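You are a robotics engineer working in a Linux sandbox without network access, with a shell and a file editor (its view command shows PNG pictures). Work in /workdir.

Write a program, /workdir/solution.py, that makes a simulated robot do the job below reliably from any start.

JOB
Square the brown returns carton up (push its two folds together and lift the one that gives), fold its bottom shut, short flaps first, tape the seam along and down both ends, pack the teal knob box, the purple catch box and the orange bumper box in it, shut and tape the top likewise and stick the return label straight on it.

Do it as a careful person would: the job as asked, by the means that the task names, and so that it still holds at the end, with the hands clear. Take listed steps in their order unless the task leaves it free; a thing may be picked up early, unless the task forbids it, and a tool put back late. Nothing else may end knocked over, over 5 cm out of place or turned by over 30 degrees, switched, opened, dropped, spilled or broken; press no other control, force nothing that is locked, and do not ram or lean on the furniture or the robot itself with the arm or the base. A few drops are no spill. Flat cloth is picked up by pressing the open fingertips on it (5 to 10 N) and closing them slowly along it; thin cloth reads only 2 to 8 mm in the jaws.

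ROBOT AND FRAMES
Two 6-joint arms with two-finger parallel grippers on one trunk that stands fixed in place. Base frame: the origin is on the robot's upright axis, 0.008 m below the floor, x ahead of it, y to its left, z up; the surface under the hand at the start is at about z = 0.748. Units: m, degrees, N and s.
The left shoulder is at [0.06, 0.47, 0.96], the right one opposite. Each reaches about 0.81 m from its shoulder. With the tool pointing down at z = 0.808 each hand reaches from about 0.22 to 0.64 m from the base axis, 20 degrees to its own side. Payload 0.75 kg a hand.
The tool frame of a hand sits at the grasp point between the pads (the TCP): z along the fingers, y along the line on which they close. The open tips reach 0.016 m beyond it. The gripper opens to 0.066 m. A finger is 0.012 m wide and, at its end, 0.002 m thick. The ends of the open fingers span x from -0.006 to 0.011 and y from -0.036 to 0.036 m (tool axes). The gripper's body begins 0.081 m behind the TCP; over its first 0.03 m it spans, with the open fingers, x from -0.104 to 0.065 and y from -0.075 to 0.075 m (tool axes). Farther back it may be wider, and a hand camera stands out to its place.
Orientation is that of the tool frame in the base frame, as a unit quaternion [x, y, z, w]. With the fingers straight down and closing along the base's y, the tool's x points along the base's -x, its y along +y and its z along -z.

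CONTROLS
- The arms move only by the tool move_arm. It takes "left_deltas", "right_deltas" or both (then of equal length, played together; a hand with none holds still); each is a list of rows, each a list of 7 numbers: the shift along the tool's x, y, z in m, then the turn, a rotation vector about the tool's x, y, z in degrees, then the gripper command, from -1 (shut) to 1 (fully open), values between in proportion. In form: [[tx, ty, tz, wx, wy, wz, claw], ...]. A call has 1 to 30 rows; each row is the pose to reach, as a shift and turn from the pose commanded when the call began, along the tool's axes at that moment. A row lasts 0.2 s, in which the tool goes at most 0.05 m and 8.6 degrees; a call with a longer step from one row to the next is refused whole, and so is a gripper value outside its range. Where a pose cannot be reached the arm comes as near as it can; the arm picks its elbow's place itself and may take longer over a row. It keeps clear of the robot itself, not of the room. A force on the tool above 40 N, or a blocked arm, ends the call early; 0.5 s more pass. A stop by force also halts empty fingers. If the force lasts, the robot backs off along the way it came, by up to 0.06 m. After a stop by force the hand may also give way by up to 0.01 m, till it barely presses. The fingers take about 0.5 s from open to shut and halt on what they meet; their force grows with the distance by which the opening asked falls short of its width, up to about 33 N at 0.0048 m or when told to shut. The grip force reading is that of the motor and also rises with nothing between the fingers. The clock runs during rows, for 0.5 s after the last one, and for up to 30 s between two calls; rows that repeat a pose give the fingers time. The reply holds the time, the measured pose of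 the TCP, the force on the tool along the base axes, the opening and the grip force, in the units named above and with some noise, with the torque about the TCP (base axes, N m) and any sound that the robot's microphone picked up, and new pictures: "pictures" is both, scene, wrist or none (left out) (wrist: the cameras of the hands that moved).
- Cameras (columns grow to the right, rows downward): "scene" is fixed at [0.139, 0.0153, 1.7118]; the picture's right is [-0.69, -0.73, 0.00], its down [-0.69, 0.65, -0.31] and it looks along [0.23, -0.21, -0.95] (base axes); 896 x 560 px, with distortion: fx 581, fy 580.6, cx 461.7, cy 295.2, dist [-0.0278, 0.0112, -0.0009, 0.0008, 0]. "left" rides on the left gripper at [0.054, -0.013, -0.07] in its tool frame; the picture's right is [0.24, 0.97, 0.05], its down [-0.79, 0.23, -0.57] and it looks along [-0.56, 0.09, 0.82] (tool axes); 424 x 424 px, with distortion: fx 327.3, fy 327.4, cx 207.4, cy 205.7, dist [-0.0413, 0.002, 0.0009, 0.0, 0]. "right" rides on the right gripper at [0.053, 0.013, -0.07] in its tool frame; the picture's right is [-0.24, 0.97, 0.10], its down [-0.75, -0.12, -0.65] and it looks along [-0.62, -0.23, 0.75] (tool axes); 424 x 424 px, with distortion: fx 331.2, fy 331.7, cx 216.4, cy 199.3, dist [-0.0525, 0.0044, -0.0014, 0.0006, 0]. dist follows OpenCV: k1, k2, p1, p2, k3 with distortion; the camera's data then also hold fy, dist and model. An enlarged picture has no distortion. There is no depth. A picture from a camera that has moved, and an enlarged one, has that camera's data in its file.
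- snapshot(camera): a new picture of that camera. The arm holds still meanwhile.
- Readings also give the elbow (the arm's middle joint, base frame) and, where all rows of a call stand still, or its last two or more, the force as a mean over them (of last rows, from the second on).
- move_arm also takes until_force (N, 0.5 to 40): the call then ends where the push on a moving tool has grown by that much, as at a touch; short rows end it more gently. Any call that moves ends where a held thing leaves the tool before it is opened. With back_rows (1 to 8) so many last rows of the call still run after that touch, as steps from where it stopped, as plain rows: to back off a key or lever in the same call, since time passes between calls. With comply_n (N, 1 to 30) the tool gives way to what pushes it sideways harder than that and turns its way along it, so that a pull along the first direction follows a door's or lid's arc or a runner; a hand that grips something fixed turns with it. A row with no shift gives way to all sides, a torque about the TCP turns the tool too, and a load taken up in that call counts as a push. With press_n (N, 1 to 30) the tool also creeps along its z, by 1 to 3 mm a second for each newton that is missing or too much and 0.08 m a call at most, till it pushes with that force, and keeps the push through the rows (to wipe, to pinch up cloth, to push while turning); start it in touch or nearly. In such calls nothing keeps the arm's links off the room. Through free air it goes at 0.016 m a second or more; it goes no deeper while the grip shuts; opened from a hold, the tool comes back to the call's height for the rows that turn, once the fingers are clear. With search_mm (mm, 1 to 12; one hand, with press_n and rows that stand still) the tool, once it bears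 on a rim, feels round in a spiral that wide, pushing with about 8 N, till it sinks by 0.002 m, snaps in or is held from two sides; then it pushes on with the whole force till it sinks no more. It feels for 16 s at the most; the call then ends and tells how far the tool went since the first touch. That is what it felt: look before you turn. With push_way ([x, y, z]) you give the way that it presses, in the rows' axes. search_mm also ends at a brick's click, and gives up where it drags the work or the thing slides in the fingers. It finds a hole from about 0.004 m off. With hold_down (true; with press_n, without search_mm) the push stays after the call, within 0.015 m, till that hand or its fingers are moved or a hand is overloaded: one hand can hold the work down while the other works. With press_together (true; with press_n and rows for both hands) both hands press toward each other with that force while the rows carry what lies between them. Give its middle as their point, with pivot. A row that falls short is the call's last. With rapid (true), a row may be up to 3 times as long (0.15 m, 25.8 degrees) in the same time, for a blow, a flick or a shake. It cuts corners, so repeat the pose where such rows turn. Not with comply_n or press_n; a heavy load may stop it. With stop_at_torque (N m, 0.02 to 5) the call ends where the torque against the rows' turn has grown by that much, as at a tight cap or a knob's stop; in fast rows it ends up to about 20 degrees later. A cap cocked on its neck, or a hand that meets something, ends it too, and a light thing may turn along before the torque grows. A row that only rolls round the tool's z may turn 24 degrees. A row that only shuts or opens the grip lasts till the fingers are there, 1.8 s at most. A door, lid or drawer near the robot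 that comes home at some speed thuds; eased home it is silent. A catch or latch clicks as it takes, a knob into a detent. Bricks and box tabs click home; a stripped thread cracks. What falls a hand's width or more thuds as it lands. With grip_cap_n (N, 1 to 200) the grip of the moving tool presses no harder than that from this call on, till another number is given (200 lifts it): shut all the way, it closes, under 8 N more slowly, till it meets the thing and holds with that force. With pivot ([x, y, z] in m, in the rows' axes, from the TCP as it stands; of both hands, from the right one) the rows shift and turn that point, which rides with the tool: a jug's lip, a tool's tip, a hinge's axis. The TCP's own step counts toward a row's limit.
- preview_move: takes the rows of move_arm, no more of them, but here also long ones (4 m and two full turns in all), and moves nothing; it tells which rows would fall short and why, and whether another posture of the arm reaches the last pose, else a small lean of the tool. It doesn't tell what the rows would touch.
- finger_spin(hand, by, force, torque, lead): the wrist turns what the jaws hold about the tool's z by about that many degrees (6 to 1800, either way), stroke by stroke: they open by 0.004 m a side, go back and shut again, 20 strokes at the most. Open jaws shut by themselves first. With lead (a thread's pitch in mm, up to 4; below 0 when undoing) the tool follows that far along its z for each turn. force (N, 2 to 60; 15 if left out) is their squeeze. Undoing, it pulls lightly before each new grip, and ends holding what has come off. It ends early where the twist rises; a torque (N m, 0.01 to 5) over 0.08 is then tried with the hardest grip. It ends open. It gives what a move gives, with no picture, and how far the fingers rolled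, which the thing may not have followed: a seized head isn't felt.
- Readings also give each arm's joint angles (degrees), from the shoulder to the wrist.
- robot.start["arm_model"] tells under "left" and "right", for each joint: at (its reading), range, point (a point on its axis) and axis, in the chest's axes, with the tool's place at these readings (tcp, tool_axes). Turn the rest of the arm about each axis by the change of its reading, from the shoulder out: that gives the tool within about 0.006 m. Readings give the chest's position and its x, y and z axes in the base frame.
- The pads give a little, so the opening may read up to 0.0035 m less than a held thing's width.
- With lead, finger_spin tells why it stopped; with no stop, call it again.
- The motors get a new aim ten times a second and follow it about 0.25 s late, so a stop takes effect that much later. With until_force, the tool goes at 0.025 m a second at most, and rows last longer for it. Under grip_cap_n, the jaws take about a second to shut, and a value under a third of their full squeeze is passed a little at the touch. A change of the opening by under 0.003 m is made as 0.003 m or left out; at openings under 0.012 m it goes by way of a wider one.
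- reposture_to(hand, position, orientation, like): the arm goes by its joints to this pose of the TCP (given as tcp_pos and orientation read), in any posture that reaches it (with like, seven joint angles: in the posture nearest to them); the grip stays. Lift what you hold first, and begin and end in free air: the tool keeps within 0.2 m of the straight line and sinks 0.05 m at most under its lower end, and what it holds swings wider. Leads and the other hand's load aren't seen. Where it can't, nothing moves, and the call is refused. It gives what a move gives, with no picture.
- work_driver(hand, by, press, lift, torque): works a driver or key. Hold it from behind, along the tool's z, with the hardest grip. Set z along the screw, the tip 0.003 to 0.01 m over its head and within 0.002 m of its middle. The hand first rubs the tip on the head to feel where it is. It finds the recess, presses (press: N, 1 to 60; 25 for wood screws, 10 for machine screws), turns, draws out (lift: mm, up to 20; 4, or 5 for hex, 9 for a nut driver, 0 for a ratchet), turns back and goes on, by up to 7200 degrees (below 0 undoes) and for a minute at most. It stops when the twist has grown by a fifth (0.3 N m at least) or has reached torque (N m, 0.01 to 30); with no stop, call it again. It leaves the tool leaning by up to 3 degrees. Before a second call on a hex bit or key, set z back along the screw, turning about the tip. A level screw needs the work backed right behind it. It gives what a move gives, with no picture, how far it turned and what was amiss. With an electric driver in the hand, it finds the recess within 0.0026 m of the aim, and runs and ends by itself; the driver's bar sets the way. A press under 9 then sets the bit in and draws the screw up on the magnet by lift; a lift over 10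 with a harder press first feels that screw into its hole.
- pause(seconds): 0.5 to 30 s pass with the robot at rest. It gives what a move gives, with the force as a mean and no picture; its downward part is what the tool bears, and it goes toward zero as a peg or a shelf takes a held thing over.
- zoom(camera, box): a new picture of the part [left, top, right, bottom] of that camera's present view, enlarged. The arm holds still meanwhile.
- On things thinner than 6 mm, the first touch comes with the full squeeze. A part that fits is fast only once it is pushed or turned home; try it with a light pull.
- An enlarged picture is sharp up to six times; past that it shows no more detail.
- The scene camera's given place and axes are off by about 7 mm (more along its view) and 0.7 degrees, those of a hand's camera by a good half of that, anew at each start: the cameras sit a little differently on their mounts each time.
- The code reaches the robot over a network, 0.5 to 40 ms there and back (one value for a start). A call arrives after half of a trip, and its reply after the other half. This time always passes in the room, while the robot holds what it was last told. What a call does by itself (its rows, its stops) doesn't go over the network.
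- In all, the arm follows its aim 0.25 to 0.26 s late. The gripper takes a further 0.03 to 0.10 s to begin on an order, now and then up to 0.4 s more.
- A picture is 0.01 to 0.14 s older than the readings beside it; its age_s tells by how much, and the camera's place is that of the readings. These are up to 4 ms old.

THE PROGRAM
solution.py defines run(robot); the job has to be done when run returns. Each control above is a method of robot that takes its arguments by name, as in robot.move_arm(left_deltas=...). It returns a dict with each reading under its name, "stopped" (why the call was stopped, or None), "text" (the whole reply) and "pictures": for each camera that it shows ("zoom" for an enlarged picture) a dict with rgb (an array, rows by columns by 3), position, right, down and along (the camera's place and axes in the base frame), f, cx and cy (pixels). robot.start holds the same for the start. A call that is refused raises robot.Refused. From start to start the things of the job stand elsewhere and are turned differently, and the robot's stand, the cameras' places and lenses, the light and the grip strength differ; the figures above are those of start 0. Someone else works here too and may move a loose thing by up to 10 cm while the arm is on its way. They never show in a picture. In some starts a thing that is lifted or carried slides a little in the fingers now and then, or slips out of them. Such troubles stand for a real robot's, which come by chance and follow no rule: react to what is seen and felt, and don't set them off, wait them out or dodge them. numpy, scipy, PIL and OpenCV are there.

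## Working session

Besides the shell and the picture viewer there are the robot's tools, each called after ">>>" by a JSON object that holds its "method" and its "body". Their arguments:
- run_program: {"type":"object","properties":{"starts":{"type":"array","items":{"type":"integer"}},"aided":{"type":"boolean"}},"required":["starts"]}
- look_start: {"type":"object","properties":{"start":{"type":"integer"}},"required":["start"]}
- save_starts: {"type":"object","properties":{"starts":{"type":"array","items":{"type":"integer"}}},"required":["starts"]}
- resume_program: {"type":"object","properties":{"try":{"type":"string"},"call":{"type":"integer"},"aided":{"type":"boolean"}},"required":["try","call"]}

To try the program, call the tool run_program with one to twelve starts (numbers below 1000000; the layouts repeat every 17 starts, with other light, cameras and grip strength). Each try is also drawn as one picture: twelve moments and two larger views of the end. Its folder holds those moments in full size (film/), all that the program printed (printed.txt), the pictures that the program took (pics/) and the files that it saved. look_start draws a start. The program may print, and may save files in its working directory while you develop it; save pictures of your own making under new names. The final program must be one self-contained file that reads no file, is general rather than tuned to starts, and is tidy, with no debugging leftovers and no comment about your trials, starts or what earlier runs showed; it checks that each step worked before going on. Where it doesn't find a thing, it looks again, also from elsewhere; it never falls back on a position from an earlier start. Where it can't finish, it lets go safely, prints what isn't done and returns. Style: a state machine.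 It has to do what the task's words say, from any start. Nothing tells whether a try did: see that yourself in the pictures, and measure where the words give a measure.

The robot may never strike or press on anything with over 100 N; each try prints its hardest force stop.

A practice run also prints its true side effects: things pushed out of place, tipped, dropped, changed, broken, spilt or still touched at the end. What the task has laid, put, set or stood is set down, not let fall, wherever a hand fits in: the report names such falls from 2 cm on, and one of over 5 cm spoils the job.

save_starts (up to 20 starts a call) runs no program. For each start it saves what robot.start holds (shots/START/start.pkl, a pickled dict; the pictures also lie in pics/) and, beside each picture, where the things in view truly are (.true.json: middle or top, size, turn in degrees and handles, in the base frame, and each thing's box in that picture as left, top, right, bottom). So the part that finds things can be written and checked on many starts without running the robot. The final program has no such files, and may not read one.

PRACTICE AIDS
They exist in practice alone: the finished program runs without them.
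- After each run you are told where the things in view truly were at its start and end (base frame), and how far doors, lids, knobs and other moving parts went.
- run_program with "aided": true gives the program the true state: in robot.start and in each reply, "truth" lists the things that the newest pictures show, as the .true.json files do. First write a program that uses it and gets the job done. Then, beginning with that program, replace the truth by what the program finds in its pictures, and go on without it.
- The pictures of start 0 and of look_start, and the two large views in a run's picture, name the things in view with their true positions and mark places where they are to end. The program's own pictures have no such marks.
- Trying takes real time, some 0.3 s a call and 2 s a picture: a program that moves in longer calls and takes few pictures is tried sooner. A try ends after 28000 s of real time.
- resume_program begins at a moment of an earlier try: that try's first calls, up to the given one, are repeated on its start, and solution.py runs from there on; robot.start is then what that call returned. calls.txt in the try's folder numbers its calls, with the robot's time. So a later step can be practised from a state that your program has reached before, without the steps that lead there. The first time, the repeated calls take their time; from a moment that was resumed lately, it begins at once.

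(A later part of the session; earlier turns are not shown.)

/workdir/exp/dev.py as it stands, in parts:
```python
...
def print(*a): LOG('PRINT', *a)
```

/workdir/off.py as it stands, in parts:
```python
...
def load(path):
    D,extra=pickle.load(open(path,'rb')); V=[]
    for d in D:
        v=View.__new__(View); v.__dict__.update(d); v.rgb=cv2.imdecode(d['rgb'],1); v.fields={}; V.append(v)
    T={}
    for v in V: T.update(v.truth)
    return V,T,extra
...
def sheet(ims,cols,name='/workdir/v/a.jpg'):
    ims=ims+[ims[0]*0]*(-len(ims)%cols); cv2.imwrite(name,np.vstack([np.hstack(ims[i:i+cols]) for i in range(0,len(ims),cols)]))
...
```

```bash
cd /workdir && cat src/p7_carton.py
```

```text
# ---------------------------------------------------------------- opening the carton

SHEET = Slab(HALF_WIDTH * X, np.eye(3), vec(HALF_WIDTH + HALF_LENGTH, HALF_HEIGHT + FLAP, 0.015))
LEFT_OF_SHEET = Slab(-HALF_LENGTH * X, np.eye(3), vec(0.046, HALF_HEIGHT + FLAP, 0.045))
FLAT_CORNER = 2
# Corner angles with the force between the folds; then with the push on the upper fold, along and down.
SQUEEZE = [(2, 3), (2, 18), (6, 18), (18, 14), (30, 11), (45, 8), (60, 6.5), (72, 6), (80, 6)]
OVERFOLD = [(82, 6, 17), (95, 4, 16), (105, 2.5, 12), (115, 2, 9), (125, 2, 7), (136, 2.5, 6)]
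EASE_OFF = [(120, 2, 2), (105, 1.5, 1), (90, 0, 0), (78, 0, 0)]


def folds(params, corner):
    """The lying carton's low left fold and its right one, at a corner angle."""
    origin, axes = pose_of(params)
    low = origin + axes @ vec(-HALF_LENGTH, 0, BOARD)
    return low, low + 2 * axes @ vec(HALF_LENGTH + HALF_WIDTH * cos(corner), 0, HALF_WIDTH * sin(corner))


def slid(params, by):
    return np.r_[params[:2] + by[:2], params[2:]]


def squeeze_path(hand, params, start, offset, swing, pitch):
    """Down beside a fold, then against it and along with it as the carton opens from a corner angle."""
    along, across = heading(params[2]), heading(params[2] + 90)
    reach = np.linalg.norm((folds(params, start)[1] - SHOULDER[RIGHT])[:2])
    path = []
    for corner, force in SQUEEZE:
        corner = max(corner, start)
        low, high = folds(params, corner)
        push = min(force, MOST_LAG * JOINT_STIFFNESS[0] / reach ** 2) * unit(high - low)
        if hand == LEFT:
            place = low + offset * across - (0.006 + BOARD * sin(corner)) * along - 0.0025 * Z
            path.append(Waypoint(place, aim(params[2] + swing, pitch, -90), SHUT, 0.35 * push * (1, 1, 0) - min(1.5 * force, 7) * Z))
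        else:
            axes = aim(params[2] + 180 + swing, np.interp(corner, (10, 80), (pitch, 74)))
            path.append(Waypoint(high + offset * across + 0.003 * axes[:, 0], axes, -0.4, -push))
    beside = moved(path[0], 0.006 * along if hand == RIGHT else 0.003 * Z - 0.001 * along)
    return [moved(beside, 0.1 * Z), moved(beside, 0.03 * Z), beside] + path


def best_squeeze(mover, params, corner, ignore=()):
    """Paths for both hands with the flat carton at a place, and how easy they are."""
    styles = {LEFT: itertools.product((0, -0.02, 0.02), (0, 15), (52, 57, 62, 45)),
              RIGHT: itertools.product((0, -0.02, 0.02), (0,), (62, 70, 78))}
    paths, eases = {}, {}
    for hand in HANDS:
        paths[hand], eases[hand] = easiest(
            (squeeze_path(hand, params, corner, *style) for style in styles[hand]),
            lambda path: mover.ease(hand, path[2::3], (FLAT, CARTON, TABLE, *ignore)))
    return paths, min(eases.values())


def opening_room(mover, params):
    """The space on the table that must be free of boxes for the carton to be opened at a place."""
    (paths, ease), (free_paths, free_ease) = (best_squeeze(mover, params, FLAT_CORNER, ignore) for ignore in ((), BOXES))
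    hand = (paths if ease >= min(free_ease, 0.4) else free_paths)[LEFT][3]
    origin, axes = pose_of(params)
    balls = zip(*arm_balls(LEFT, inverse(LEFT, hand.place, hand.axes), SHUT))
    return ([placed(slab, origin, axes) for slab in (SHEET, LEFT_OF_SHEET)]
            + [Slab(centre, axes, np.full(3, radius)) for centre, radius in balls if centre[2] - radius < origin[2] + 0.05])


def place_to_open(bench):
    """The flat carton's parameters at the nearest place where both hands get at its folds."""
    params = bench.things[FLAT].params

    def at(slab, by):
        return [placed(slab, *pose_of(slid(params, by)))]

    def slide_ease(by):
        rooms = [bench.room(at(SHEET, share * by), FIXTURES) for share in (0, 0.5, 1)]
        free = params[0] + by[0] > bench.edge + 0.09 and min(rooms) >= min(rooms[0], 0.006)
        return 1 if free or not by.any() else -9

    def pinch_ease(by):
        tube, standing = (Carton(posture, np.r_[slid(params, by)[:4], 90, 0, 0, 0, 0]) for posture in (LYING, BOTTOM_UP))
        return easiest(PINCH_STYLES[::3], lambda style: bench.mover.ease(
            style[0], pinch_path(tube, standing, *style[1:])[:4], (FLAT, *BOXES)))[1] + 0.3

    shifts = [length * heading(way) for length in (0.015, 0.03, 0.05, 0.07, 0.1, 0.13) for way in range(270, -90, -20)]
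    return slid(params, easiest(
        [NOUGHT] + shifts, slide_ease, lambda by: bench.room(at(LEFT_OF_SHEET, by), FIXTURES) / 0.01 - 0.7,
        lambda by: best_squeeze(bench.mover, slid(params, by), FLAT_CORNER, BOXES)[1],
        lambda by: bench.box_ease(opening_room(bench.mover, slid(params, by))), pinch_ease)[0])


def drag_flat(bench, goal):
    """The open right fingertips press on the flat carton and slide it."""
    flat = bench.things[FLAT]

    def drag_path(pitch):
        origin, axes = flat.pose
        by = pose_of(goal)[0] - origin
        place = origin + axes @ vec(HALF_WIDTH, 0, FOLD_HEIGHT + BOARD)
        down = Waypoint(place, aim(bearing(RIGHT, place), pitch), OPEN, -8 * Z)
        return [moved(down, 0.1 * Z), moved(down, 0.005 * Z), down, down._replace(force=3 * unit(by) - 8 * Z),
                Waypoint(place + by, down.axes, OPEN, 3 * unit(by) - 8 * Z), moved(down, by), moved(down, by + 0.06 * Z)]

    bench.mover.go(0.06, **bench.approach(FLAT, lambda: {RIGHT: easiest(
        map(drag_path, (80, 90, 100, 65)), lambda path: bench.mover.ease(RIGHT, path, (FLAT, TABLE)))[0]}))
    flat.params = goal
    bench.note(FLAT)


def pop_open(bench, higher):
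    """Pushes the two folds together and lifts the right one until the carton stands nearly square.

    The right fingertips must meet their fold at just its height, or by so much `higher`.
    """
    mover = bench.mover
    name = CARTON if CARTON in bench.things else FLAT

    def plan():
        params = bench.things[name].params
        return best_squeeze(mover, params, params[4] if name == CARTON else FLAT_CORNER)[0]

    def go(speed, part):
        mover.go(speed, **{hand: path[part] for hand, path in paths.items()})
        TRACE(mover, bench, True)
        return mover.closing_in()

    paths = bench.approach(name, plan)
    bench.rivals = [Carton(LYING, np.r_[bench.things[name].params[:4], 88, 0, 0, 0, 0])]
    height = paths[RIGHT][3].place[2] + higher
    for _ in range(4):
        go(0.07, slice(1, 3))
        go(0.02, slice(3, 4))
        miss = mover.true_pose(RIGHT)[0][2] - height
        LOG("  miss", miss)
        if abs(miss) < 0.0008:
            break
        paths[RIGHT][2:5] = [waypoint._replace(place=waypoint.place - 0.8 * miss * Z) for waypoint in paths[RIGHT][2:5]]
        go(0.04, slice(2, 3))
    inward = unit(paths[RIGHT][4].force)
    slack = (mover.error(RIGHT) @ inward) * inward
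    paths[RIGHT][4:6] = [waypoint._replace(place=waypoint.place + slack) for waypoint in paths[RIGHT][4:6]]
    squeezed = go(0.04, slice(4, 5))
    require(squeezed < 0.02, "a finger has slipped over its fold")
    go(0.006, slice(5, 6))
    require(-0.005 < go(0.03, slice(6, 8)) - squeezed < 0.02, "the carton has not opened")
    bench.note(CARTON, bench.rivals.pop())
    go(0.05, slice(8, None))


def overfold(bench):
    """With the right fingers in the upper fold, bends the creases on so far that they spring back to square."""
    mover = bench.mover
    carton, start = bench.things[CARTON], mover.arms[RIGHT].waypoint

    def held(corner, push, down):
        by = folds(carton.params, corner)[1] - folds(carton.params, SQUEEZE[-1][0])[1]
        return Waypoint(start.place + by, start.axes, start.claw, -push * carton.along - down * Z)

    mover.go(right=[held(*OVERFOLD[0])])
    mover.go(left=[moved(mover.arms[LEFT].waypoint, up * Z - back * carton.along)
                   for up, back in ((0.01, 0.004), (0.07, 0.03), (0.15, 0.14))])
    TRACE(mover, bench, True)
    for step in OVERFOLD[1:]:
        mover.go(0.05, right=[held(*step)])
        TRACE(mover, bench, step[0] in (105, 136))
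    mover.wait(20)
    mover.go(0.05, right=[held(*step) for step in EASE_OFF])
    mover.shift(right=0.05 * Z + 0.02 * carton.along)
    bench.look(CARTON, step_back=True, corners=range(20, 110, 5))


# ---------------------------------------------------------------- carrying and turning it

SLIDE_FORCE, CLAMP_FORCE, CLAMP_OPENING = 6, 10, 0.056
WALL_STYLES = {LEFT: [(azimuth, pitch, sense) for pitch in (50, 30, 15) for azimuth in (-60, -85, -40) for sense in (1, -1)],
               RIGHT: [(azimuth, pitch, sense) for pitch in (35, 45, 25, 60) for azimuth in (90, 115) for sense in (1, -1)]}
PINCH_STYLES = [(hand, slant, sense, on_way) for hand, slants in ((RIGHT, (15, 25, 0, 40, 52)), (LEFT, (-55, -40)))
                for slant in slants for sense in (-1, 1) for on_way in (0.5, 1, 0)]


def pinch_path(carton, goal, slant, sense, on_way, side=LEFT_SIDE):
    """The way of a hand that takes the carton by a long flap, lifts it, swings it up if it lies, and sets it down."""
    hinge, axes = carton.hinge(side)
    fingers = carton.axes @ vec(-sin(slant), 0, -cos(slant))
    hand, dipped = (frame(fingers - dip * Z, sense * axes[:, 0]) for dip in (0, 0.3 * (carton.posture == LYING)))
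    pinch = hinge + (FLAP - 0.022) * axes[:, 2] - hand @ PAD_MIDDLE
    stations = [(0, carton.centre[2] + 0.055, 0), (on_way / 2, goal.centre[2] + 0.03, 0.05)]
    stations += [(on_way, goal.centre[2] + 0.05, share) for share in (0.1, 0.3, 0.5, 0.7, 0.9)]
    stations += [(1, goal.centre[2] + up, share) for up, share in ((0.045, 0.92), (0.008, 0.95), (0, 1))]
    path = [Waypoint(pinch - back * dipped[:, 2] + up * Z, dipped, 0.2)
            for back, up in ((0.034 / cos(slant), 0.04), (0.034 / cos(slant), -0.004), (0, 0.002))]
    for way, height, share in stations:
        centre, yaw = carton.toward(goal, way, height)
        turned = turn(2, yaw - carton.yaw) @ to_matrix(share * (goal.posture - carton.posture) * carton.along)
        path.append(Waypoint(centre + turned @ (pinch - carton.centre), turned @ hand, SHUT))
    return path + [moved(path[-1], 0.036 * Z)._replace(claw=0.2)]


def best_pinch(mover, carton, goal, ignore=()):
    sides = [LEFT_SIDE] if carton.posture == LYING else [side for side in LONG_FLAPS if carton.flaps[side] < UNFOLDED]
    (hand, path), ease = easiest(((hand, pinch_path(carton, goal, *style, side)) for hand, *style in PINCH_STYLES for side in sides),
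                                 lambda way: mover.ease(*way, (FLAT, CARTON, *ignore)))
    return {hand: path}, ease


def standing_ease(bench, carton):
    """Rates a place for the carton by its distance from the table's edge and from what must stay where it is."""
    return min((carton.centre[0] - bench.edge - 0.08) / 0.04, bench.room([carton.footprint()], FIXTURES) / 0.02)


def nearest_stand(bench, near, posture, yaws, room, *eases):
    """The carton standing at a free place, as near to another (x, y, yaw) as the work there allows.

    For a place, `yaws` gives the ways to turn it, `room` the slabs that the work takes up and `eases` how easy it is.
    """
    grid = itertools.product(np.arange(0.3, 0.56, 0.015), np.arange(-0.29, -0.05, 0.015))
    spots = [near] + [vec(x, y, yaw) for x, y in grid for yaw in yaws(vec(x, y, 0))]
    spots.sort(key=lambda spot: np.linalg.norm((spot - near) / (1, 1, 500)))
    stand, rating = easiest((Carton(posture, vec(*spot, bench.table, 90, 0, 0, 0, 0)) for spot in spots),
                            functools.partial(standing_ease, bench), lambda carton: bench.box_ease(room(carton)), *eases)
    LOG("spot", stand.params[:3], rating)
    require(rating > 0, "there is no good place for the carton")
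    return stand


def next_stand(bench, goal):
    """The goal if one hand can carry the carton there, else a place on the way."""
    def ease(carton, stand):
        return best_pinch(bench.mover, carton, stand, BOXES)[1]

    carton = bench.things[CARTON]
    LOG("pinch", ease(carton, goal))
    if ease(carton, goal) > (0.45 if carton.posture == LYING else 0.1):
        return goal
    return nearest_stand(bench, goal.params[:3], goal.posture, lambda _: (-50, -80), lambda stand: [stand.footprint()],
                         functools.partial(ease, carton), lambda stand: ease(stand, goal) + 0.4)


def carry_by_flap(bench, goal):
    """Stands the open carton at a place with one hand; between two, the bare tube would fold up."""
    mover = bench.mover
    (hand, path), = bench.approach(CARTON, lambda: best_pinch(mover, bench.things[CARTON], goal)[0]).items()
    mover.go(0.07, **{hand: path[1:3]})
    mover.grip(hand, SHUT, grip_cap_n=200)
    bench.rivals = [goal.with_params(np.r_[goal.params[:5], bench.things[CARTON].flaps])]
    bench.lift(hand, Cargo(CARTON, BOARD, 0, NO_BALLS), 0.05)
    mover.go(0.1, **{hand: path[3:-1]})
    mover.check_hold(hand)
    mover.grip(hand, path[-1].claw)
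    mover.arms[hand].cargo = EMPTY
    bench.note(CARTON, bench.rivals[0])
    mover.go(**{hand: path[-1:]})
    bench.look(CARTON, step_back=True)
    bench.rivals = []


def fingers_on(point, inward, wish, sense):
    """The pose of shut fingers on a face, leaning from `inward` toward the direction wished for.

    Their tips hold best with the whole edge on the face, so they lean about that edge.
    """
    edge = unit(np.cross(inward, wish))
    along = to_matrix(45 * edge) @ inward
    axes = frame(along, sense * np.cross(along, edge))
    return point - axes @ PAD_MIDDLE, axes


def on_wall(side, centre, yaw, force, azimuth, pitch, sense):
    inward = -heading(yaw + 90 * side)
    depth = END_FACE if side in SHORT_FLAPS else HALF_WIDTH + BOARD
    return Waypoint(*fingers_on(centre - (depth + 0.002) * inward, inward, aim(azimuth, pitch)[:, 2], sense), SHUT, force * inward)


def in_and_out(path):
    """A path on which a hand bears on a wall, with the way up to the wall and away from it."""
    first, last = (moved(waypoint, -0.02 * unit(waypoint.force)) for waypoint in (path[0], path[-1]))
    return [moved(first, 0.07 * Z - 0.02 * unit(path[0].force)), first, moved(path[0], NOUGHT), *path,
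            moved(path[-1], NOUGHT), moved(last, 0.01 * Z), moved(last, 0.06 * Z - 0.01 * unit(path[-1].force))]


def sliding_path(hand, style, carton, goal, walls):
    """The way of a hand that bears on its wall while the carton is slid over the table."""
    return in_and_out([on_wall(walls[hand], *carton.toward(goal, share, carton.centre[2]), SLIDE_FORCE, *style)
                       for share in (0, 0.5, 1)])


def turning_path(hand, style, carton):
    """The way of a hand that bears on an end wall while the carton is lifted, turned over and set down.

    The shut right fingers are a pivot. The open left ones drive the roll; they hold only when about square to the wall.
    """
    foot = carton.params[[0, 1, 3]]
    stations = [(carton.centre[2] - foot[2], 0, 0, force) for force in (3, 7, CLAMP_FORCE)]
    stations += [(0.175, share, 0, CLAMP_FORCE) for share in np.linspace(0, 1, 9)]
    stations += [(HALF_HEIGHT + up, 1, dip, CLAMP_FORCE) for up, dip in ((0.047, 0), (0.004, 20))]
    path = []
    for height, share, dip, force in stations:
        if hand == RIGHT:
            path.append(on_wall(FAR_END, foot + height * Z, carton.yaw, force, *style))
        else:
            axes = aim(carton.yaw, dip, 180 * share - 90)
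            point = foot + height * Z - (END_FACE + 0.002) * carton.along + CLAMP_OPENING / 2 * (Z + aim(carton.yaw, dip)[:, 0])
            path.append(Waypoint(point - axes @ PAD_MIDDLE, axes, claw_for(CLAMP_OPENING), force * carton.along))
    return in_and_out(path)


def best_pair(mover, way, *details, ignore=()):
    """Paths of a kind for both hands on opposite walls, and how easy they are."""
    paths, eases = {}, {}
    for hand in HANDS:
        styles = WALL_STYLES[hand][:1] if hand == LEFT and way is turning_path else WALL_STYLES[hand]
        paths[hand], eases[hand] = easiest((way(hand, style, *details) for style in styles),
                                           lambda path: mover.ease(hand, path, (FLAT, CARTON, *ignore)))
    return paths, min(eases.values())


def best_slide(mover, carton, goal, ignore=()):
    """Paths for both hands on the end walls or, failing that, on the long ones; and how easy they are."""
    return easiest((best_pair(mover, sliding_path, carton, goal, dict(zip(HANDS, walls)), ignore=ignore)
                    for walls in ((NEAR_END, FAR_END), (LEFT_SIDE, RIGHT_SIDE))), lambda pair: pair[1] + 0.3)[0]


def sliding_room(carton, goal):
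    """The space on the table that the carton sweeps when it is slid."""
    return [carton.part_way(goal, share).footprint() for share in (0.5, 1)]


def turning_room(carton):
    """The space on the table that the carton and the hands take up when it is turned over."""
    return [carton.footprint(), Slab(carton.top(-0.065), carton.axes, vec(END_FACE + 0.11, 0.035, 0.2))]


def turning_spot(bench, carton):
    """The carton at the nearest place to which both hands can slide it and where they can turn it over."""
    return nearest_stand(bench, carton.params[:3], BOTTOM_UP, lambda _: (-55, -67, -80),
                         lambda spot: sliding_room(carton, spot) + turning_room(spot),
                         lambda spot: best_pair(bench.mover, turning_path, spot, ignore=BOXES)[1],
                         lambda spot: best_slide(bench.mover, carton, spot, BOXES)[1])


def carry_between(bench, paths, checks):
    """Takes the carton between the hands to its last rival, making sure of the hold after some numbers of waypoints."""
    mover = bench.mover

    def go(speed, start, end=None):
        mover.go(speed, **{hand: path[start:end] for hand, path in paths.items()})

    go(0.08, 1, 2)
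    go(0.04, 2, 4)
    for hand in HANDS:
        mover.arms[hand].cargo = Cargo(CARTON, mover.opening(hand), 0, NO_BALLS)
    for start, end in zip((4, *checks), checks):
        if mover.closing_in() <= 0.02:
            go(0.07, start, end)
            TRACE(mover, bench, True)
    for hand in HANDS:
        mover.arms[hand].cargo = EMPTY
    require(mover.closing_in() <= 0.02, "the carton has slipped out of the hands")
    bench.note(CARTON, bench.rivals[-1])
    go(0.06, -3)
    bench.look(CARTON, step_back=True)
    bench.rivals = []


def slide(bench, goal):
    """Takes the carton between both hands and slides it to a place, or as far toward it as they reach."""
    stage, _ = easiest((bench.things[CARTON].part_way(goal, share) for share in (1, 0.7, 0.4)),
                       lambda stage: best_slide(bench.mover, bench.things[CARTON], stage)[1] + 0.55)
    paths = bench.approach(CARTON, lambda: best_slide(bench.mover, bench.things[CARTON], stage)[0])
    bench.rivals = [stage]
    carry_between(bench, paths, (5, 6))


def turn_over(bench):
    """Takes the carton between both hands and sets it down the other way up."""
    paths = bench.approach(CARTON, lambda: best_pair(bench.mover, turning_path, bench.things[CARTON])[0])
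    place = bench.things[CARTON].params[:4]
    bench.rivals = [Carton(LYING, np.r_[place, [90] * 5], taped=True), Carton(UPRIGHT, np.r_[place, 90, 0, 0, 0, 0])]
    carry_between(bench, paths, (6, 7, 11, 15, 17))


# ---------------------------------------------------------------- folding its flaps

UNFOLDED, HALF_FOLDED, FOLDED = 10, 38, 83  # least angles at which a flap rests once it is bent, folded and creased


def fold_path(carton, side, tilt, roll):
    """The shut fingertips press on a flap's edge, draw it inward along its arc and let it rise again.

    Fingers that must be tilted outward to reach the edge are set upright on the way.
    """
    hinge, axes = carton.hinge(side)
    out, start = axes[:, 0], min(carton.flaps[side], 60)

    def on_edge(angle):
        hand = aim(azimuth_of(out), 90 - np.interp(angle, (0, 50), (tilt, min(tilt, 0))), roll)
        tip = hinge + axes @ turn(1, -angle) @ vec(BOARD / 2, 0, FLAP) + np.interp(angle, (35, 80), (0, 0.003)) * out
        force = -np.interp(angle, (20, 60), (11, 4.2)) * Z - np.interp(angle - start, (0, 10, 35), (0, 2.5, 0)) * out
        return Waypoint(tip - hand @ PAD_MIDDLE, hand, SHUT, force)

    path = [on_edge(angle) for angle in np.linspace(start, 98 if side in SHORT_FLAPS else 95, 10)]
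    return [moved(path[0], 0.025 * Z), moved(path[0], 0.005 * Z), *path,
            *(moved(on_edge(angle), up * Z) for angle, up in ((70, 0), (50, 0.002), (45, 0.035)))]


def crease_path(carton, side, lean):
    """The open fingers go down astride an end wall, along its flap's arc, and pinch the flap against it."""
    hinge, axes = carton.hinge(side)
    out = axes[:, 0]
    hand = frame(0.27 * out + lean * carton.across - Z, -carton.along)
    middle = hinge - 0.014 * out + 0.025 * carton.across
    return [Waypoint(middle + height * Z + outward * out, hand, claw) for height, outward, claw in
            ((0.1, 0.016, OPEN), (0.046, 0.016, OPEN), (0.026, 0.005, OPEN), (0.005, 0.001, OPEN), (-0.02, 0, OPEN),
             (-0.03, 0, 0.4), (-0.038, 0.003, 0.1))]


def best_fold(mover, carton, side):
    paths = (fold_path(carton, side, tilt, roll) for tilt in (0, -6, 6, -12, 10, 14, 18, 22) for roll in (180, 0))
    return easiest(paths, lambda path: mover.ease(RIGHT, path[::2], (FLAT, CARTON)) + 0.15)


def fold_flap(bench, side):
    mover = bench.mover
    path = bench.approach(CARTON, lambda: {RIGHT: best_fold(mover, bench.things[CARTON], side)[0]})[RIGHT]
    mover.go(0.05, 2, right=path[:2])
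    LOG("  hover", mover.error(RIGHT), path[0].axes[2, 2])
    path = [waypoint._replace(place=waypoint.place - 0.8 * mover.error(RIGHT)) for waypoint in path]
    mover.go(0.05, 2, right=path[1:3])
    TRACE(mover, bench, True, bench.things[CARTON].top())
    require(mover.error(RIGHT)[2] > -0.007 or bench.things[CARTON].flaps[side] > 5, "the fingers have missed a flap's edge")
    for part in (path[3:6], path[6:12], path[12:]):
        mover.go(0.05, 2, right=part)
        TRACE(mover, bench, True, bench.things[CARTON].top())
    bench.note(CARTON, bench.things[CARTON].with_flaps([side], 48))
    require(bench.look(CARTON, step_back=True, flaps=[side]).flaps[side] >= HALF_FOLDED, "a flap has sprung back")


def crease_flap(bench, side):
    mover = bench.mover
    path = bench.approach(CARTON, lambda: {RIGHT: easiest(
        (crease_path(bench.things[CARTON], side, lean) for lean in (0.2, 0.35)),
        lambda path: mover.ease(RIGHT, path, [CARTON]))[0]})[RIGHT]
    mover.go(0.05, 0, right=path)
    with contextlib.suppress(Setback):  # the robot takes the flap's giving way for a lost hold
        mover.grip(RIGHT, -0.35, 4)
    mover.wait(1.5)
    TRACE(mover, bench, True, path[0].place)
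    mover.grip(RIGHT, path[-2].claw, 1)
    mover.go(0.05, right=path[-2::-1])
    bench.note(CARTON, bench.things[CARTON].with_flaps([side], 92))
    require(bench.look(CARTON, step_back=True, flaps=[side]).flaps[side] >= FOLDED, "a short flap has sprung back")
```

```bash
cd /workdir && cat src/p8_boxes.py; cat F TT; W=170 ./F 216 190 262
```

```text
# ---------------------------------------------------------------- moving and packing the boxes

# A hold on a box: the hand's azimuth from the box's length, its pitch and its lean to the side.
TABLE_HOLDS = [(end, pitch, sway) for sway in (0, 9, -9) for pitch in (90, 70, 55) for end in (0, 180)]
PACKING_HOLDS = [(0, 65, 0), (180, 65, 0)]
SLOT_OFFSET = 0.031
HAND_ROOM = 0.05  # between the carton and a box, for that to be picked up


def box_waypoint(box, hold, params=None):
    """The open hand astride a box, a little beyond its middle if it leans."""
    body, = box.model(box.params if params is None else params).slabs
    end, pitch, sway = hold
    local = (body.half[0] - 0.032) * (pitch < 70) * heading(end) + (body.half[2] - 0.015) * Z
    return Waypoint(body.centre + body.axes @ local, body.axes @ aim(end, pitch) @ turn(0, sway), OPEN)


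def box_path(box, hold, height, params=None, claw=OPEN):
    astride = box_waypoint(box, hold, params)._replace(claw=claw)
    return [moved(astride, height * Z), moved(astride, 0.03 * Z), astride]


def hold_ease(mover, hand, box, hold, params=None):
    astride = box_waypoint(box, hold, params)
    return min(mover.ease(hand, [astride], (box.name, TABLE, FLAT, "unknown")) + 0.3,
               mover.ease(hand, [moved(astride, 0.02 * Z), moved(astride, 0.08 * Z)], (box.name,)))


def pick_box(bench, hand, box, choose_hold):
    """Grips a box and lifts it just clear of the others."""
    mover = bench.mover
    bench.approach(box.name, lambda: {hand: box_path(box, choose_hold(), 0.06)})
    hold = choose_hold()
    require(hold_ease(mover, hand, box, hold) > -0.1, f"the {box.name} has come to lie out of the {hand} hand's reach")
    astride, (body,) = box_waypoint(box, hold), box.slabs
    mover.go(0.05, 2, **{hand: [moved(astride, 0.03 * Z), astride]})
    mover.grip(hand, SHUT, 6, grip_cap_n=14)
    centres = body.centre + np.outer((-0.6, 0, 0.6), body.half[0] * body.axes[:, 0])
    local = (centres - astride.place) @ astride.axes
    box.hold = hold
    bench.lift(hand, Cargo(box.name, 2 * body.half[1], 1, np.c_[local, [0.03] * 3], local[1]), 0.048)


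def set_box_down(bench, hand, box, params, clear):
    """Lowers the held box to where `params` have it, and rises clear of it."""
    mover = bench.mover
    width = 2 * box.slabs[0].half[1]
    down = box_waypoint(box, box.hold, params)._replace(claw=SHUT)
    mover.check_hold(hand)
    mover.go(0.06, 2, **{hand: [down]})
    TRACE(mover, bench, True, down.place)
    mover.grip(hand, claw_for(width + 0.01), 3, grip_cap_n=200)
    mover.arms[hand].cargo, box.params = EMPTY, params
    bench.note(box.name)
    mover.shift(0.08, **{hand: clear * Z})


def free_spot(bench, box, suits):
    """The nearest free spot for a box that `suits` rates as good, the hand to take it there, and how easy that is."""
    mover = bench.mover
    neighbours = bench.others(box.name, GUN) + [grown(slab, 0.04) for slab in bench.things[GUN].slabs]
    pick_ease = {(hand, hold): hold_ease(mover, hand, box, hold) for hold in TABLE_HOLDS for hand in HANDS}
    ways = [way for way, ease in pick_ease.items() if ease > min(max(pick_ease.values()) - 0.3, 0.4)]

    def best_way(params):
        return easiest(ways, lambda way: hold_ease(mover, way[0], box, way[1], params))

    def room(params):
        origin, axes = pose_of(params)
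        points = origin + level_grid((-1, -1), (1.1, 1.1), 1, 0.4).reshape(-1, 3) * box.slabs[0].half @ axes.T
        inside = min(cv2.pointPolygonTest(bench.own_area, (float(x), float(y)), True) for x, y, _ in points[::5])
        return min(1 + inside / 0.03, (points[:, 0].min() - bench.edge) / 0.01,
                   min(distance_to(slab, np.vstack([points, points + 0.06 * Z])).min() for slab in neighbours) / 0.012)

    spots = level_grid((-0.21, -0.45), (0.28, 0.22), 0, 0.015).reshape(-1, 3)
    moves = sorted(((*spot[:2], by, 0, 0) for spot in spots for by in range(-90, 91, 30)),
                   key=lambda move: math.hypot(move[0], move[1], move[2] / 2000))
    goal, ease = easiest((box.params + move for move in moves), room, suits, lambda params: best_way(params)[1])
    return goal, best_way(goal)[0][0], ease


def shift_box(bench, box, suits):
    """Moves a box to the nearest free spot that `suits` rates as good."""
    mover = bench.mover
    goal, hand, ease = free_spot(bench, box, suits)
    LOG("shift", box.name, goal - box.params, ease, [hand])
    require(ease > 0.1, f"there is no free spot for the {box.name}")
    pick_box(bench, hand, box, lambda: easiest(TABLE_HOLDS, lambda hold: hold_ease(mover, hand, box, hold),
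                                               lambda hold: hold_ease(mover, hand, box, hold, goal))[0])
    mover.travel(**{hand: box_path(box, box.hold, 0.048, goal, SHUT)})
    set_box_down(bench, hand, box, goal, 0.048)


def clear_boxes(bench, slabs, names=BOXES):
    """Moves every box named that reaches into the slabs out of them, if possible to either side of the work."""
    for name in names:
        box = bench.things[name]

        def suits(params):
            gap = min(distance_to(slab, box.model(params).points).min() for slab in slabs)
            return min(0.3 + gap / 0.02, 0.4 if -0.37 < params[1] < -0.04 else 1)

        if name in bench.mover.obstacles and suits(box.params) < 0.3:
            shift_box(bench, box, suits)


def put_box_back(bench, hand):
    box = bench.things[bench.mover.arms[hand].cargo.name]
    bench.mover.travel(**{hand: box_path(box, box.hold, 0.048, claw=SHUT)})
    set_box_down(bench, hand, box, box.params, 0.048)


def slot_for(bench, box, hold):
    """Where a box goes: the first two across the carton's floor, the third on top of them."""
    carton = bench.things[CARTON]
    along = {TEAL: -SLOT_OFFSET, PURPLE: SLOT_OFFSET, ORANGE: 0}[box.name]
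    floor = bench.table + 2 * BOARD + 0.003 + (box.name == ORANGE) * 2 * bench.things[TEAL].slabs[0].half[2]
    middle = carton.top(along, HALF_WIDTH - 0.009 - box.slabs[0].half[0])
    return vec(*middle[:2], carton.yaw + 90 - hold[0], floor, box.params[4])


def pack_box(bench, box):
    mover = bench.mover

    def best_hold(params=None):
        return easiest(PACKING_HOLDS, lambda hold: hold_ease(mover, RIGHT, box, hold, params))

    def handy(params=None):
        return best_hold(params)[1]

    if handy() < 0.5:
        if free_spot(bench, box, handy)[2] < 0.25:
            later = BOXES[BOXES.index(box.name) + 1:]
            in_the_way = {name: mover.obstacles.pop(name) for name in later}
            body, = box.model(free_spot(bench, box, handy)[0]).slabs
            mover.obstacles.update(in_the_way)
            clear_boxes(bench, [grown(body, 0.015)], later)
        shift_box(bench, box, handy)
    pick_box(bench, RIGHT, box, lambda: best_hold()[0])
    hold = box.hold
    clear = bench.things[CARTON].top(up=FLAP + 0.025)[2] - slot_for(bench, box, hold)[3]
    bench.look(CARTON, [LEFT], step_back=True)
    above = bench.approach(CARTON, lambda: {RIGHT: box_path(box, hold, clear, slot_for(bench, box, hold), SHUT)}, [LEFT])[RIGHT][0]
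    mover.go(0.06, 2, right=[above, moved(above, -0.045 * Z)])
    require(mover.error(RIGHT)[2] < 0.012, f"the {box.name} does not go into the carton")
    set_box_down(bench, RIGHT, box, slot_for(bench, box, hold), clear)


#!/bin/bash
# F start from to : terse log lines
W=${W:-230} ./G $1 $2 $3 | sed 's/ t90//; s/^\[\([0-9]*\) [0-9]*\]/\1/; s/  !! {.heard.://; s/\.0\b//g' | grep -v "!! {'stopped"; echo
#!/usr/bin/env python3
# TT glob : one line per taping pass: stroke start>end (true roller mm; walls: up, seam: along), across, opening, rips
import re,glob,sys
for d in sorted(glob.glob('runs/'+sys.argv[1])):
    o=[];R=[]
    for l in open(d+'/log.txt'):
        if 'STATE TAPE' in l: o.append(f'\n{d[5:].replace("start","")}@{l[1:].split()[0]}')
        if m:=re.search(r'ROL (\S+) d (\S+) lean(\S+) \S+ w(\S+)',l): R.append((eval(m[1]),int(m[3]),m[4]))
        if 'snap' in l and '!!' in l: o.append('s')
        if m:=re.search(r'\] bare (\[.*?\])',l):
            if not o[-1].startswith('bare'): o.append('')
            o[-1]='bare'+m[1].replace(', ','')
        if (m:=re.search(r'\] rips (\d+)',l)) and len(R)>1:
            a,b=R[-2:]; wall=abs(a[0][0])>118; k=2*wall; o.append(f"{('FW' if a[0][0]>0 else 'NW') if wall else 'fs' if a[1]<25 else 'ns'} {a[0][k]}>{b[0][k]},{b[0][1]}{' w'+a[2] if wall else ''} r{m[1]};"); R=[]
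    print(*o,end='')
190 carton (.362 -.157 -33 .740 89 100 1.211 93 45) .316 | FB=46 LB=94 LW=90 RB=94 [.325 -.221 .868] y-33
191   hover (.001 .001 .009) -.995
193 T [2,0,-1] [1,0,6] | FB=46 LB=94 LW=90 RB=94 [.325 -.221 .869] y-33
195 T [2,0,-1] [0,0,11] | BB=24 BT=-3 FB=46 FT=7 LB=94 LW=90 RB=94 [.32 -.229 .868] y-33
197 T [2,0,-1] [2,2,11] | BB=91 BT=9 FB=46 LB=95 LW=90 RB=94 [.329 -.215 .868] y-33
199 T [2,0,-1] [1,-1,9] | BB=46 FB=46 LB=94 LW=90 RB=94 [.328 -.217 .868] y-33
203 carton (.367 -.154 -33 .740 89 96 46 93 49) .355 | BB=46 FB=46 LB=94 LW=90 RB=94 [.328 -.217 .868] y-33
203 == SET_IN_PLACE
203 == TAKE_GUN
207 find tape gun (.459 -.511 -7 .740 1.000) .543 | [.462 -.511 .771] -8
210 == TAPE
214 carton (.366 -.153 -33 .740 89 94 47 92 47) .329 | BB=46 FB=46 LB=94 LW=90 RB=94 [.328 -.217 .868] y-33
214 gun (-.001 4 .144) .0224 1.06e-18
217 carton (.369 -.153 -33 .740 90 94 92 92 91) .366 | BB=90 BT=2 FB=91 LB=94 LW=90 RB=94 [.329 -.216 .868] y-33
220   bear (-.001 -.002 .010)
221   bear (-.001 -.002 .013)
222 T [-1,2,2] [-8,4,4] ROL [128,-59,-38] d [26,-59,17] lean8 t67 w22.9 | BB=90 BT=2 FB=91 LB=94 LW=90 RB=94 [.329 -.216 .868] y-33
224 T [-1,2,2] [-19,19,7] ROL [68,-48,15] d [2,-57,16] lean-3 t71 w21.6 | BB=90 BT=2 FB=91 LB=94 LW=90 RB=94 [.329 -.216 .868] y-33
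225 rips 0
228 carton (.369 -.153 -33 .740 90 95 92 92 91) .374 | BB=90 BT=2 FB=91 LB=94 LW=90 RB=94 [.329 -.216 .868] y-33
231   bear (-.003 -.002 .010)
232   bear (-.001 -.003 .013)
233 T [-1,2,2] [-9,4,2] ROL [123,-48,-45] d [24,-47,11] lean7 t71 w22.9 | BB=91 BT=2 FB=91 LB=94 LW=90 RB=94 [.329 -.216 .868] y-33
235 T [-1,2,2] [-19,19,13] ROL [69,-32,15] d [1,-44,10] lean-3 t75 w21.6 | BB=91 BT=2 FB=91 LB=94 LW=90 RB=94 [.329 -.216 .868] y-33
236 rips 0
239   bear (-.007 -.009 0)
240   bear (-.002 -.009 0)
241 T [-1,2,2] [-3,-3,-3] ROL [93,-49,15] d [-1,-47,12] lean8 t73 w21.6 | BB=91 BT=2 FB=91 LB=94 LW=90 RB=94 [.329 -.216 .868] y-33
243 T [-1,2,2] [-1,-4,-3] ROL [27,-48,15] d [0,-47,12] lean9 t73 w21.6 | BB=91 BT=2 FB=91 LB=94 LW=90 RB=94 [.329 -.216 .868] y-33
244 rips 0
247 carton (.369 -.153 -33 .740 90 95 94 93 91) .308 | BB=91 BT=2 FB=91 LB=94 LW=90 RB=94 [.329 -.216 .868] y-33
250   bear (-.005 -.004 0)
251   bear (-.004 -.004 0)
252 T [-1,2,2] [-3,-4,-3] ROL [96,-36,14] d [0,-31,7] lean8 t78 w21.6 | BB=91 BT=2 FB=91 LB=94 LW=90 RB=95 [.329 -.215 .868] y-33
254 T [-1,2,2] [-1,-5,-3] ROL [28,-35,14] d [0,-34,6] lean8 t78 w21.6 | BB=91 BT=2 FB=91 LB=94 LW=90 RB=95 [.329 -.215 .868] y-33
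255 rips 0
255 FAIL tape_seam<tape ('the tape has not taken')
256 T | BB=91 BT=2 FB=91 LB=94 LW=90 RB=95 [.329 -.215 .868] y-33
256 == RECOVER
```

```bash
cd /workdir && cat off.py | head -50; cat src/harness.py; ls runs/089_start216/look_2[01]*; sed -n 205,214p runs/089_start216/calls.txt | cut -c1-200; W=170 ./F 216 256 285
```

```text
import glob,pickle,types,os,sys,time
for _f in sorted(glob.glob('/workdir/src/p[0-9]*.py')): exec(compile(open(_f).read(),_f,'exec'))
np.set_printoptions(precision=3,suppress=True,linewidth=200)
def LOG(*a): pass
def load(path):
    D,extra=pickle.load(open(path,'rb')); V=[]
    for d in D:
        v=View.__new__(View); v.__dict__.update(d); v.rgb=cv2.imdecode(d['rgb'],1); v.fields={}; V.append(v)
    T={}
    for v in V: T.update(v.truth)
    return V,T,extra
def fake(V):
    m=Mover(types.SimpleNamespace(start=None))
    for a in m.arms.values(): a.q=np.zeros(6)
    e=Eyes.__new__(Eyes); e.mover=m; e.mount=np.zeros(6); e.overview=V[-1]; return m,e
def true_table(T):
    o=[T[k]['centre'][2]-d for k,d in(('c',.00175),('c back wall',.0108),('return label',.0751)) if k in T]+[T[k]['foot_top_z'][0] for k in T if 'box' in k]
    return np.mean(o)
def draw(v,outs,size=450,pad=20,others=()):
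    P=np.vstack([trace(v,o,others)[1] for o in outs]+[np.zeros((0,2))])
    if len(P)<3: return np.zeros((size,size,3),np.uint8)
    c=(P.min(0)+P.max(0))/2; k=size/(np.ptp(P,axis=0).max()+2*pad); M=np.array([[k,0,size/2-k*c[0]],[0,k,size/2-k*c[1]]]); im=cv2.warpAffine(v.rgb[...,::-1],M,(size,size),flags=cv2.INTER_CUBIC)
    for p in P: cv2.circle(im,tuple(np.round((M@[*p,1])*4).astype(int)),5,(255,60,0),-1,cv2.LINE_AA,2)
    return im
def sheet(ims,cols,name='/workdir/v/a.jpg'):
    ims=ims+[ims[0]*0]*(-len(ims)%cols); cv2.imwrite(name,np.vstack([np.hstack(ims[i:i+cols]) for i in range(0,len(ims),cols)]))
def best_views(V,o,n): return sorted(V,key=lambda v:-v.sees(o.points).mean()**2*pixels_per_metre(v,o))[:n]
def SPOT(*a): pass


# ======== DEV HARNESS
import pickle, time, json, traceback, base64, zlib, io
np.set_printoptions(precision=3, suppress=True, linewidth=220)
_log = open('log.txt', 'w'); _T = {'t': 0, 'n': 0, 'truth': {}, 'views': 0, 'w0': time.time()}
def LOG(*a):
    _log.write(f"[{_T['n']} {_T['t']:.0f}] " + ' '.join(f'{x:.3g}' if isinstance(x, (float, np.floating)) else '(' + ' '.join(f'{v:.3f}' if abs(v) < 2 and v else f'{v:.0f}' for v in x.ravel()) + ')' if isinstance(x, np.ndarray) else str(x) for x in a) + (TELL(a) if a[0] in ('carton', 'find', 'T') else '') + '\n'); _log.flush()
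def TELL(a):
    T = _T['truth']; o = []
    if a[0] == 'find':
        t = T.get({FLAT: 'c', GUN: 'red tape gun'}.get(a[1], a[1]))
        return f" | {t['centre']} {t['yaw']}" if t else ''
    for k, t in T.items():
        if 'now' in t and k[:2] == 'c ' and abs(t['now']) > 1.5 and 'back wall' not in k and 'right wall' not in k: o.append(''.join(w[0] for w in k.split()[1:3]).upper() + f"={t['now']:.0f}")
        elif k == 'c': o.append(f"{t['centre']} y{t['yaw']} t{t['tilt']}")
    return ' | ' + ' '.join(sorted(o)) if o else ''
def TRACE(mover, bench, shot=False, at=None):
    e = [((mover.true_pose(h)[0] - mover.arms[h].pose[0]) * 1000).round() + 0.0 for h in HANDS]
    if shot: bench.eyes.scene((mover.true_pose(LEFT)[0] + mover.true_pose(RIGHT)[0]) / 2 if at is None else at, 0.25)
    g, c, o = _T['truth'].get('red tape gun'), _T['truth'].get('c'), []
    if shot and g and c and mover.arms[RIGHT].cargo.name == GUN:
        k = bench.things[CARTON]; yaw = k.yaw + wrap(c['yaw'] - k.yaw, 180); al, ac = heading(yaw), heading(yaw + 90)
        mid = c['centre'] + ac * 0.0768 * np.sign((k.centre - c['centre']) @ ac) + 0.0525 * Z
        u = unit(vec(*g['centre']) - g['handles'][0]); v = unit(np.cross(u, ac)); rol = g['centre'] + 0.1295 * u - 0.0755 * v - mid
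        p, ax = mover.true_pose(RIGHT); nom = (p + ax @ HELD_GUN.nose - k.top()) @ k.axes; tr = vec(rol @ al, rol @ ac, rol[2])
        o = ['ROL', str((tr * 1000).round().astype(int).tolist()).replace(' ', ''), 'd', str(((tr - nom) * 1000).round().astype(int).tolist()).replace(' ', ''), f"lean{math.degrees(math.atan2(u @ al, -u[2])) - 10.4:.0f} t{g['tilt']} w{mover.opening(RIGHT) * 1000:.1f}"]
    LOG('T' if shot else 't', *[str(x.astype(int).tolist()).replace(' ','') for x in e], *o)
class Spy:
    def __init__(s, r):
        s._r = r; s.Refused = r.Refused; s.start = r.start; s.note(r.start)
    def note(s, r):
        _T['t'] = r.get('time_s', _T['t'])
        if r.get('truth'): _T['truth'] = {**_T['truth'], **{t['name'].replace('brown returns carton', 'c').strip(): t for t in r['truth']}}
        if 'left_tcp_pos' in r:
            with open('readings.txt', 'a') as f: f.write(json.dumps([_T['n']] + [r.get(h + k) for h in HANDS for k in ('_tcp_pos', '_force', '_gripper_width')], default=list) + '\n')
        ex = {k: v for k, v in r.items() if not k.startswith(('left_', 'right_', 'chest')) and 'allow' not in k and 'taken' not in k and 'times;' not in k and k not in ('text', 'pictures', 'truth', 'time_s', 'arm_model', 'stops so far') and v is not None}
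        if ex: LOG('  !!', ex)
        return r
    def __getattr__(s, name):
        def call(**k):
            _T['n'] += 1
            if name in ('move_arm', 'pause'): _T['truth'] = {}
            return s.note(getattr(s._r, name)(**k))
        return call
def DUMP(tag, views, **extra):
    out = []
    for v in views:
        d = dict(v.__dict__); d['fields'] = {}; d['rgb'] = cv2.imencode('.png', v.rgb)[1]; out.append(d)
    if 'others' in extra: extra['others'] = [tuple(s) for s in extra['others']]
    pickle.dump((out, extra), open(f"look_{_T['n']:03d}_{tag}.pkl", 'wb'))
_view = Eyes.view
def _view2(s, *a):
    v = _view(s, *a); v.truth = _T['truth']; return v
Eyes.view = _view2
class _P(pickle.Pickler):
    def persistent_id(s, o):
        if isinstance(o, Spy): return ('robot',)
        if o is EMPTY: return ('g', 'EMPTY')
        if isinstance(o, type) and globals().get(o.__name__) is o: return ('g', o.__name__)
        if isinstance(o, Thing): return ('thing', o.name, o.params)
        if isinstance(o, np.ndarray) and o.dtype == np.uint8: return ('img', o.shape)
class _U(pickle.Unpickler):
    def persistent_load(s, k):
        if k[0] == 'robot': return s.robot
        if k[0] == 'g': return globals()[k[1]]
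        if k[0] == 'img': return np.zeros(k[1], np.uint8)
        t = things_of_the_job()[k[1]]; t.params = k[2]; return t
def SAVE(tag, obj):
    with open(f"state_{_T['n']:03d}.pkl", 'wb') as f: _P(f).dump((_T['n'], tag, obj))
    LOG('==== STATE', tag)
def RESTORE(robot):
    u = _U(io.BytesIO(zlib.decompress(base64.b64decode(STATE)))); u.robot = robot; _T['n'], tag, obj = u.load(); return tag, obj
_S = []
def SPOT(*a):
    if a: return _S.append(float(a[0]))
    o = _S.copy(); _S.clear(); return o
_play = Mover.play
def _play2(s, steps, *a, **k):
    _play(s, steps, *a, **k)
    if 'left_moment' in s.reading:
        with open('kp.txt', 'a') as f:
            for h in steps:
                p, ax = s.arms[h].sent; qr = s.read_joints(h)
                f.write(json.dumps([h, nearest(inverse(h, p + TIPS_PAST_TCP * ax[:, 2], ax), qr), qr, s.reading[h + '_force'], s.reading[h + '_moment'], _T['n']], default=list) + '\n')
Mover.play = _play2
runs/089_start216/look_203_carton.pkl
runs/089_start216/look_207_tape.pkl
runs/089_start216/look_214_carton.pkl
runs/089_start216/look_217_carton.pkl
205 417.5 s move_arm
206 417.5 s zoom
207 417.5 s snapshot
208 420.4 s move_arm
209 422.1 s move_arm
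210 423.8 s move_arm
211 429.2 s move_arm
212 434.5 s move_arm
213 434.5 s zoom
214 434.6 s snapshot
256 T | BB=91 BT=2 FB=91 LB=94 LW=90 RB=95 [.329 -.215 .868] y-33
256 == RECOVER
265 carton (.368 -.151 -34 .740 90 95 93 91 92) .316 | BB=53 FB=54 LB=94 LW=89 RB=94 [.329 -.215 .868] y-33
265 carton (.369 -.152 -34 .740 88 93 54 92 53) .329 | BB=53 FB=54 LB=94 LW=89 RB=94 [.329 -.215 .868] y-33
265 == TAPE
269 carton (.368 -.152 -33 .740 88 94 54 92 68) .377 | BB=53 FB=67 LB=94 LW=89 RB=94 [.329 -.215 .868] y-33
269 gun (.003 -11 .454) .357 .0343
272 carton (.370 -.152 -33 .740 85 94 94 92 90) .313 | BB=90 FB=91 LB=96 LW=89 RB=94 [.33 -.214 .868] y-33
275  'rip'}
275   bear (-.001 -.004 0)
276 T [-3,2,2] [-1,1,-5] ROL [94,1,14] d [-1,-32,7] lean8 t78 w21.6 | BB=91 FB=91 LB=96 LW=89 RB=95 [.33 -.215 .868] y-33
277  'rip rip rip rip'}
278 T [-3,2,2] [1,-3,-3] ROL [31,-4,14] d [0,-34,6] lean9 t78 w21.6 | BB=91 FB=91 LB=96 LW=89 RB=96 [.33 -.215 .868] y-33
279 rips 5
```

```bash
cd /workdir && ls runs/089_start216/look_26* && python3 -c "
from off import *
ims=[]
for n in ('214','269'):
    V,T,e=load(f'runs/089_start216/look_{n}_carton.pkl')
    print(T.get('red tape gun'))
    for v in V: ims.append(cv2.resize(v.rgb[...,::-1],(500,500)))
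sheet(ims,2)
"; grep -h " gun (" runs/08[79]_*/log.txt | awk '{print $4,$5,$6,$7,$8}' | tr '\n' ';'; ./TT '089*216'
```

```text
runs/089_start216/look_269_carton.pkl
{'name': 'red tape gun', 'centre': [0.54, -0.279, 1.055], 'size': [0.307, 0.125, 0.058], 'yaw': -123.0, 'tilt': 67, 'foot_top_z': [0.903, 1.208], 'handles': [[0.546, -0.239, 1.142]]}
{'name': 'red tape gun', 'centre': [0.475, -0.227, 1.105], 'size': [0.307, 0.125, 0.058], 'yaw': -88.0, 'tilt': 79, 'foot_top_z': [0.942, 1.269], 'handles': [[0.46, -0.196, 1.194]]}
tape gun (0.449 -0.525 0.108;tape gun (0.448 -0.525 -0.034;(0.004 3 0.072) 0.371 -0.0123;tape gun (0.446 -0.528 -0.625;tape gun (0.446 -0.528 -0.584;(0.004 3 0.001) 0.364 -0.0121;tape gun (0.448 -0.528 -0.587;tape gun (0.379 -0.465 -23;tape gun (0.469 -0.428 15;tape gun (0.469 -0.428 15;(0.004 2 -0.658) 0.343 -0.0107;tape gun (0.472 -0.426 15;tape gun (0.472 -0.427 15;(0.000 0.651 -0.276) 0.409 -0.00236;tape gun (0.470 -0.428 15;tape gun (0.394 -0.406 36;tape gun (0.394 -0.406 36;(0.005 2 0.272) 0.479 -0.0129;tape gun (0.389 -0.407 36;tape gun (0.389 -0.407 36;(0.004 1.840 0.171) 0.494 -0.0105;tape gun (0.390 -0.408 36;tape gun (0.345 -0.515 -9;tape gun (0.386 -0.497 31;tape gun (0.387 -0.497 32;(0.005 4 -0.782) 0.342 -0.0169;tape gun (0.382 -0.502 32;tape gun (0.382 -0.502 32;(-0.001 -0.315 -0.541) 0.372 0.00175;tape gun (0.386 -0.498 33;tape gun (0.534 -0.562 21;tape gun (0.533 -0.562 21;(-0.002 0.635 0.016) 0.453 -7.46e-05;tape gun (0.543 -0.563 21;tape gun (0.542 -0.563 21;tape gun (0.539 -0.577 21;(0.002 2 0.082) 0.44 -0.00909;tape gun (0.530 -0.567 19;tape gun (0.529 -0.567 19;(-0.004 1.211 -0.250) 0.445 -9.77e-05;tape gun (0.528 -0.562 22;tape gun (0.528 -0.562 22;(0.001 1.488 0.251) 0.39 -0.00572;tape gun (0.533 -0.565 20;tape gun (0.444 -0.616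 28;tape gun (0.443 -0.617 28;(-0.002 -0.082 0.055) 0.475 0.00187;tape gun (0.440 -0.613 26;tape gun (0.346 -0.515 -8;tape gun (0.347 -0.516 -8;(0.004 -9 -0.013) 0.454 0.0264;tape gun (0.350 -0.507 -1.282;tape gun (0.349 -0.507 -1.284;(0.001 0.505 -0.228) 0.489 -0.00286;tape gun (0.347 -0.506 -1.641;tape gun (0.488 -0.475 44;tape gun (0.488 -0.475 44;(0.001 -0.253 -1.525) 0.391 -0.000639;tape gun (0.485 -0.476 46;tape gun (0.379 -0.465 -22;tape gun (0.380 -0.465 -23;(0.001 3 -0.456) 0.468 -0.0105;(-0.001 7 3) 0.549 -0.0224;tape gun (0.380 -0.467 -22;tape gun (0.380 -0.467 -23;(0.001 3 -0.530) 0.484 -0.00904;tape gun (0.384 -0.467 -22;tape gun (0.384 -0.466 -22;(-0.000 0.739 -0.233) 0.421 -0.00212;tape gun (0.383 -0.465 -21;tape gun (0.459 -0.512 -7;tape gun (0.459 -0.511 -7;(-0.001 4 0.144) 0.0224 1.06e-18;(0.003 -11 0.454) 0.357 0.0343;tape gun (0.462 -0.512 -6;tape gun (0.462 -0.512 -6;(0.003 0.312 -0.073) 0.37 -0.00414;tape gun (0.459 -0.512 -6;tape gun (0.459 -0.512 -6;(-0.000 3 -1.119) -0.0156 -1.75e-17;(0.003 -11 1.028) 0.0993 3.9e-17;(0.004 -10 0.538) 0.107 1.49e-17;(0.003 -10 0.874) 0.0988 5.91e-17;(0.002 -10 0.463) 0.0805 -4.01e-17;tape gun (0.462 -0.457 -4;tape gun (0.462 -0.458 -3;(0.005 -5 -1.720) 0.345 0.0103;tape gun (0.461 -0.456 -3;tape gun (0.460 -0.456 -3;(0.002 1.651 0.155) 0.432 -0.007;tape gun (0.462 -0.456 -2;tape gun (0.462 -0.456 -2;(0.002 1.667 -0.007) 0.435 -0.00702;tape gun (0.460 -0.456 -2;tape gun (0.460 -0.456 -2;(0.001 1.134 0.296) 0.439 -0.0046;tape gun (0.460 -0.457 -2;tape gun (0.460 -0.457 -2;(0.001 1.588 -0.176) 0.427 -0.00656;tape gun (0.461 -0.458 -2;
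089_216@210 FW -38>15,-48 w22.9 r0; FW -45>15,-32 w22.9 r0; fs 93>27,-48 r0; fs 96>28,-35 r0; 
089_216@265 fs 94>31,-4 r5; ns 29>-103,-1 r7; s NW -15>-58,-13 w22.4 r3; bare[00] 
089_216@343 FW -51>-7,-1 w22.9 r3; s bare[] 
089_216@604 FW -40>9,-51 w22.9 r0; FW -43>7,-45 w22.9 r0; fs 93>27,-49 r0; fs 93>24,-54 r0; 
089_216@657 fs 99>32,-68 r0; 
089_216@690 
089_216@711 
089_216@732
```

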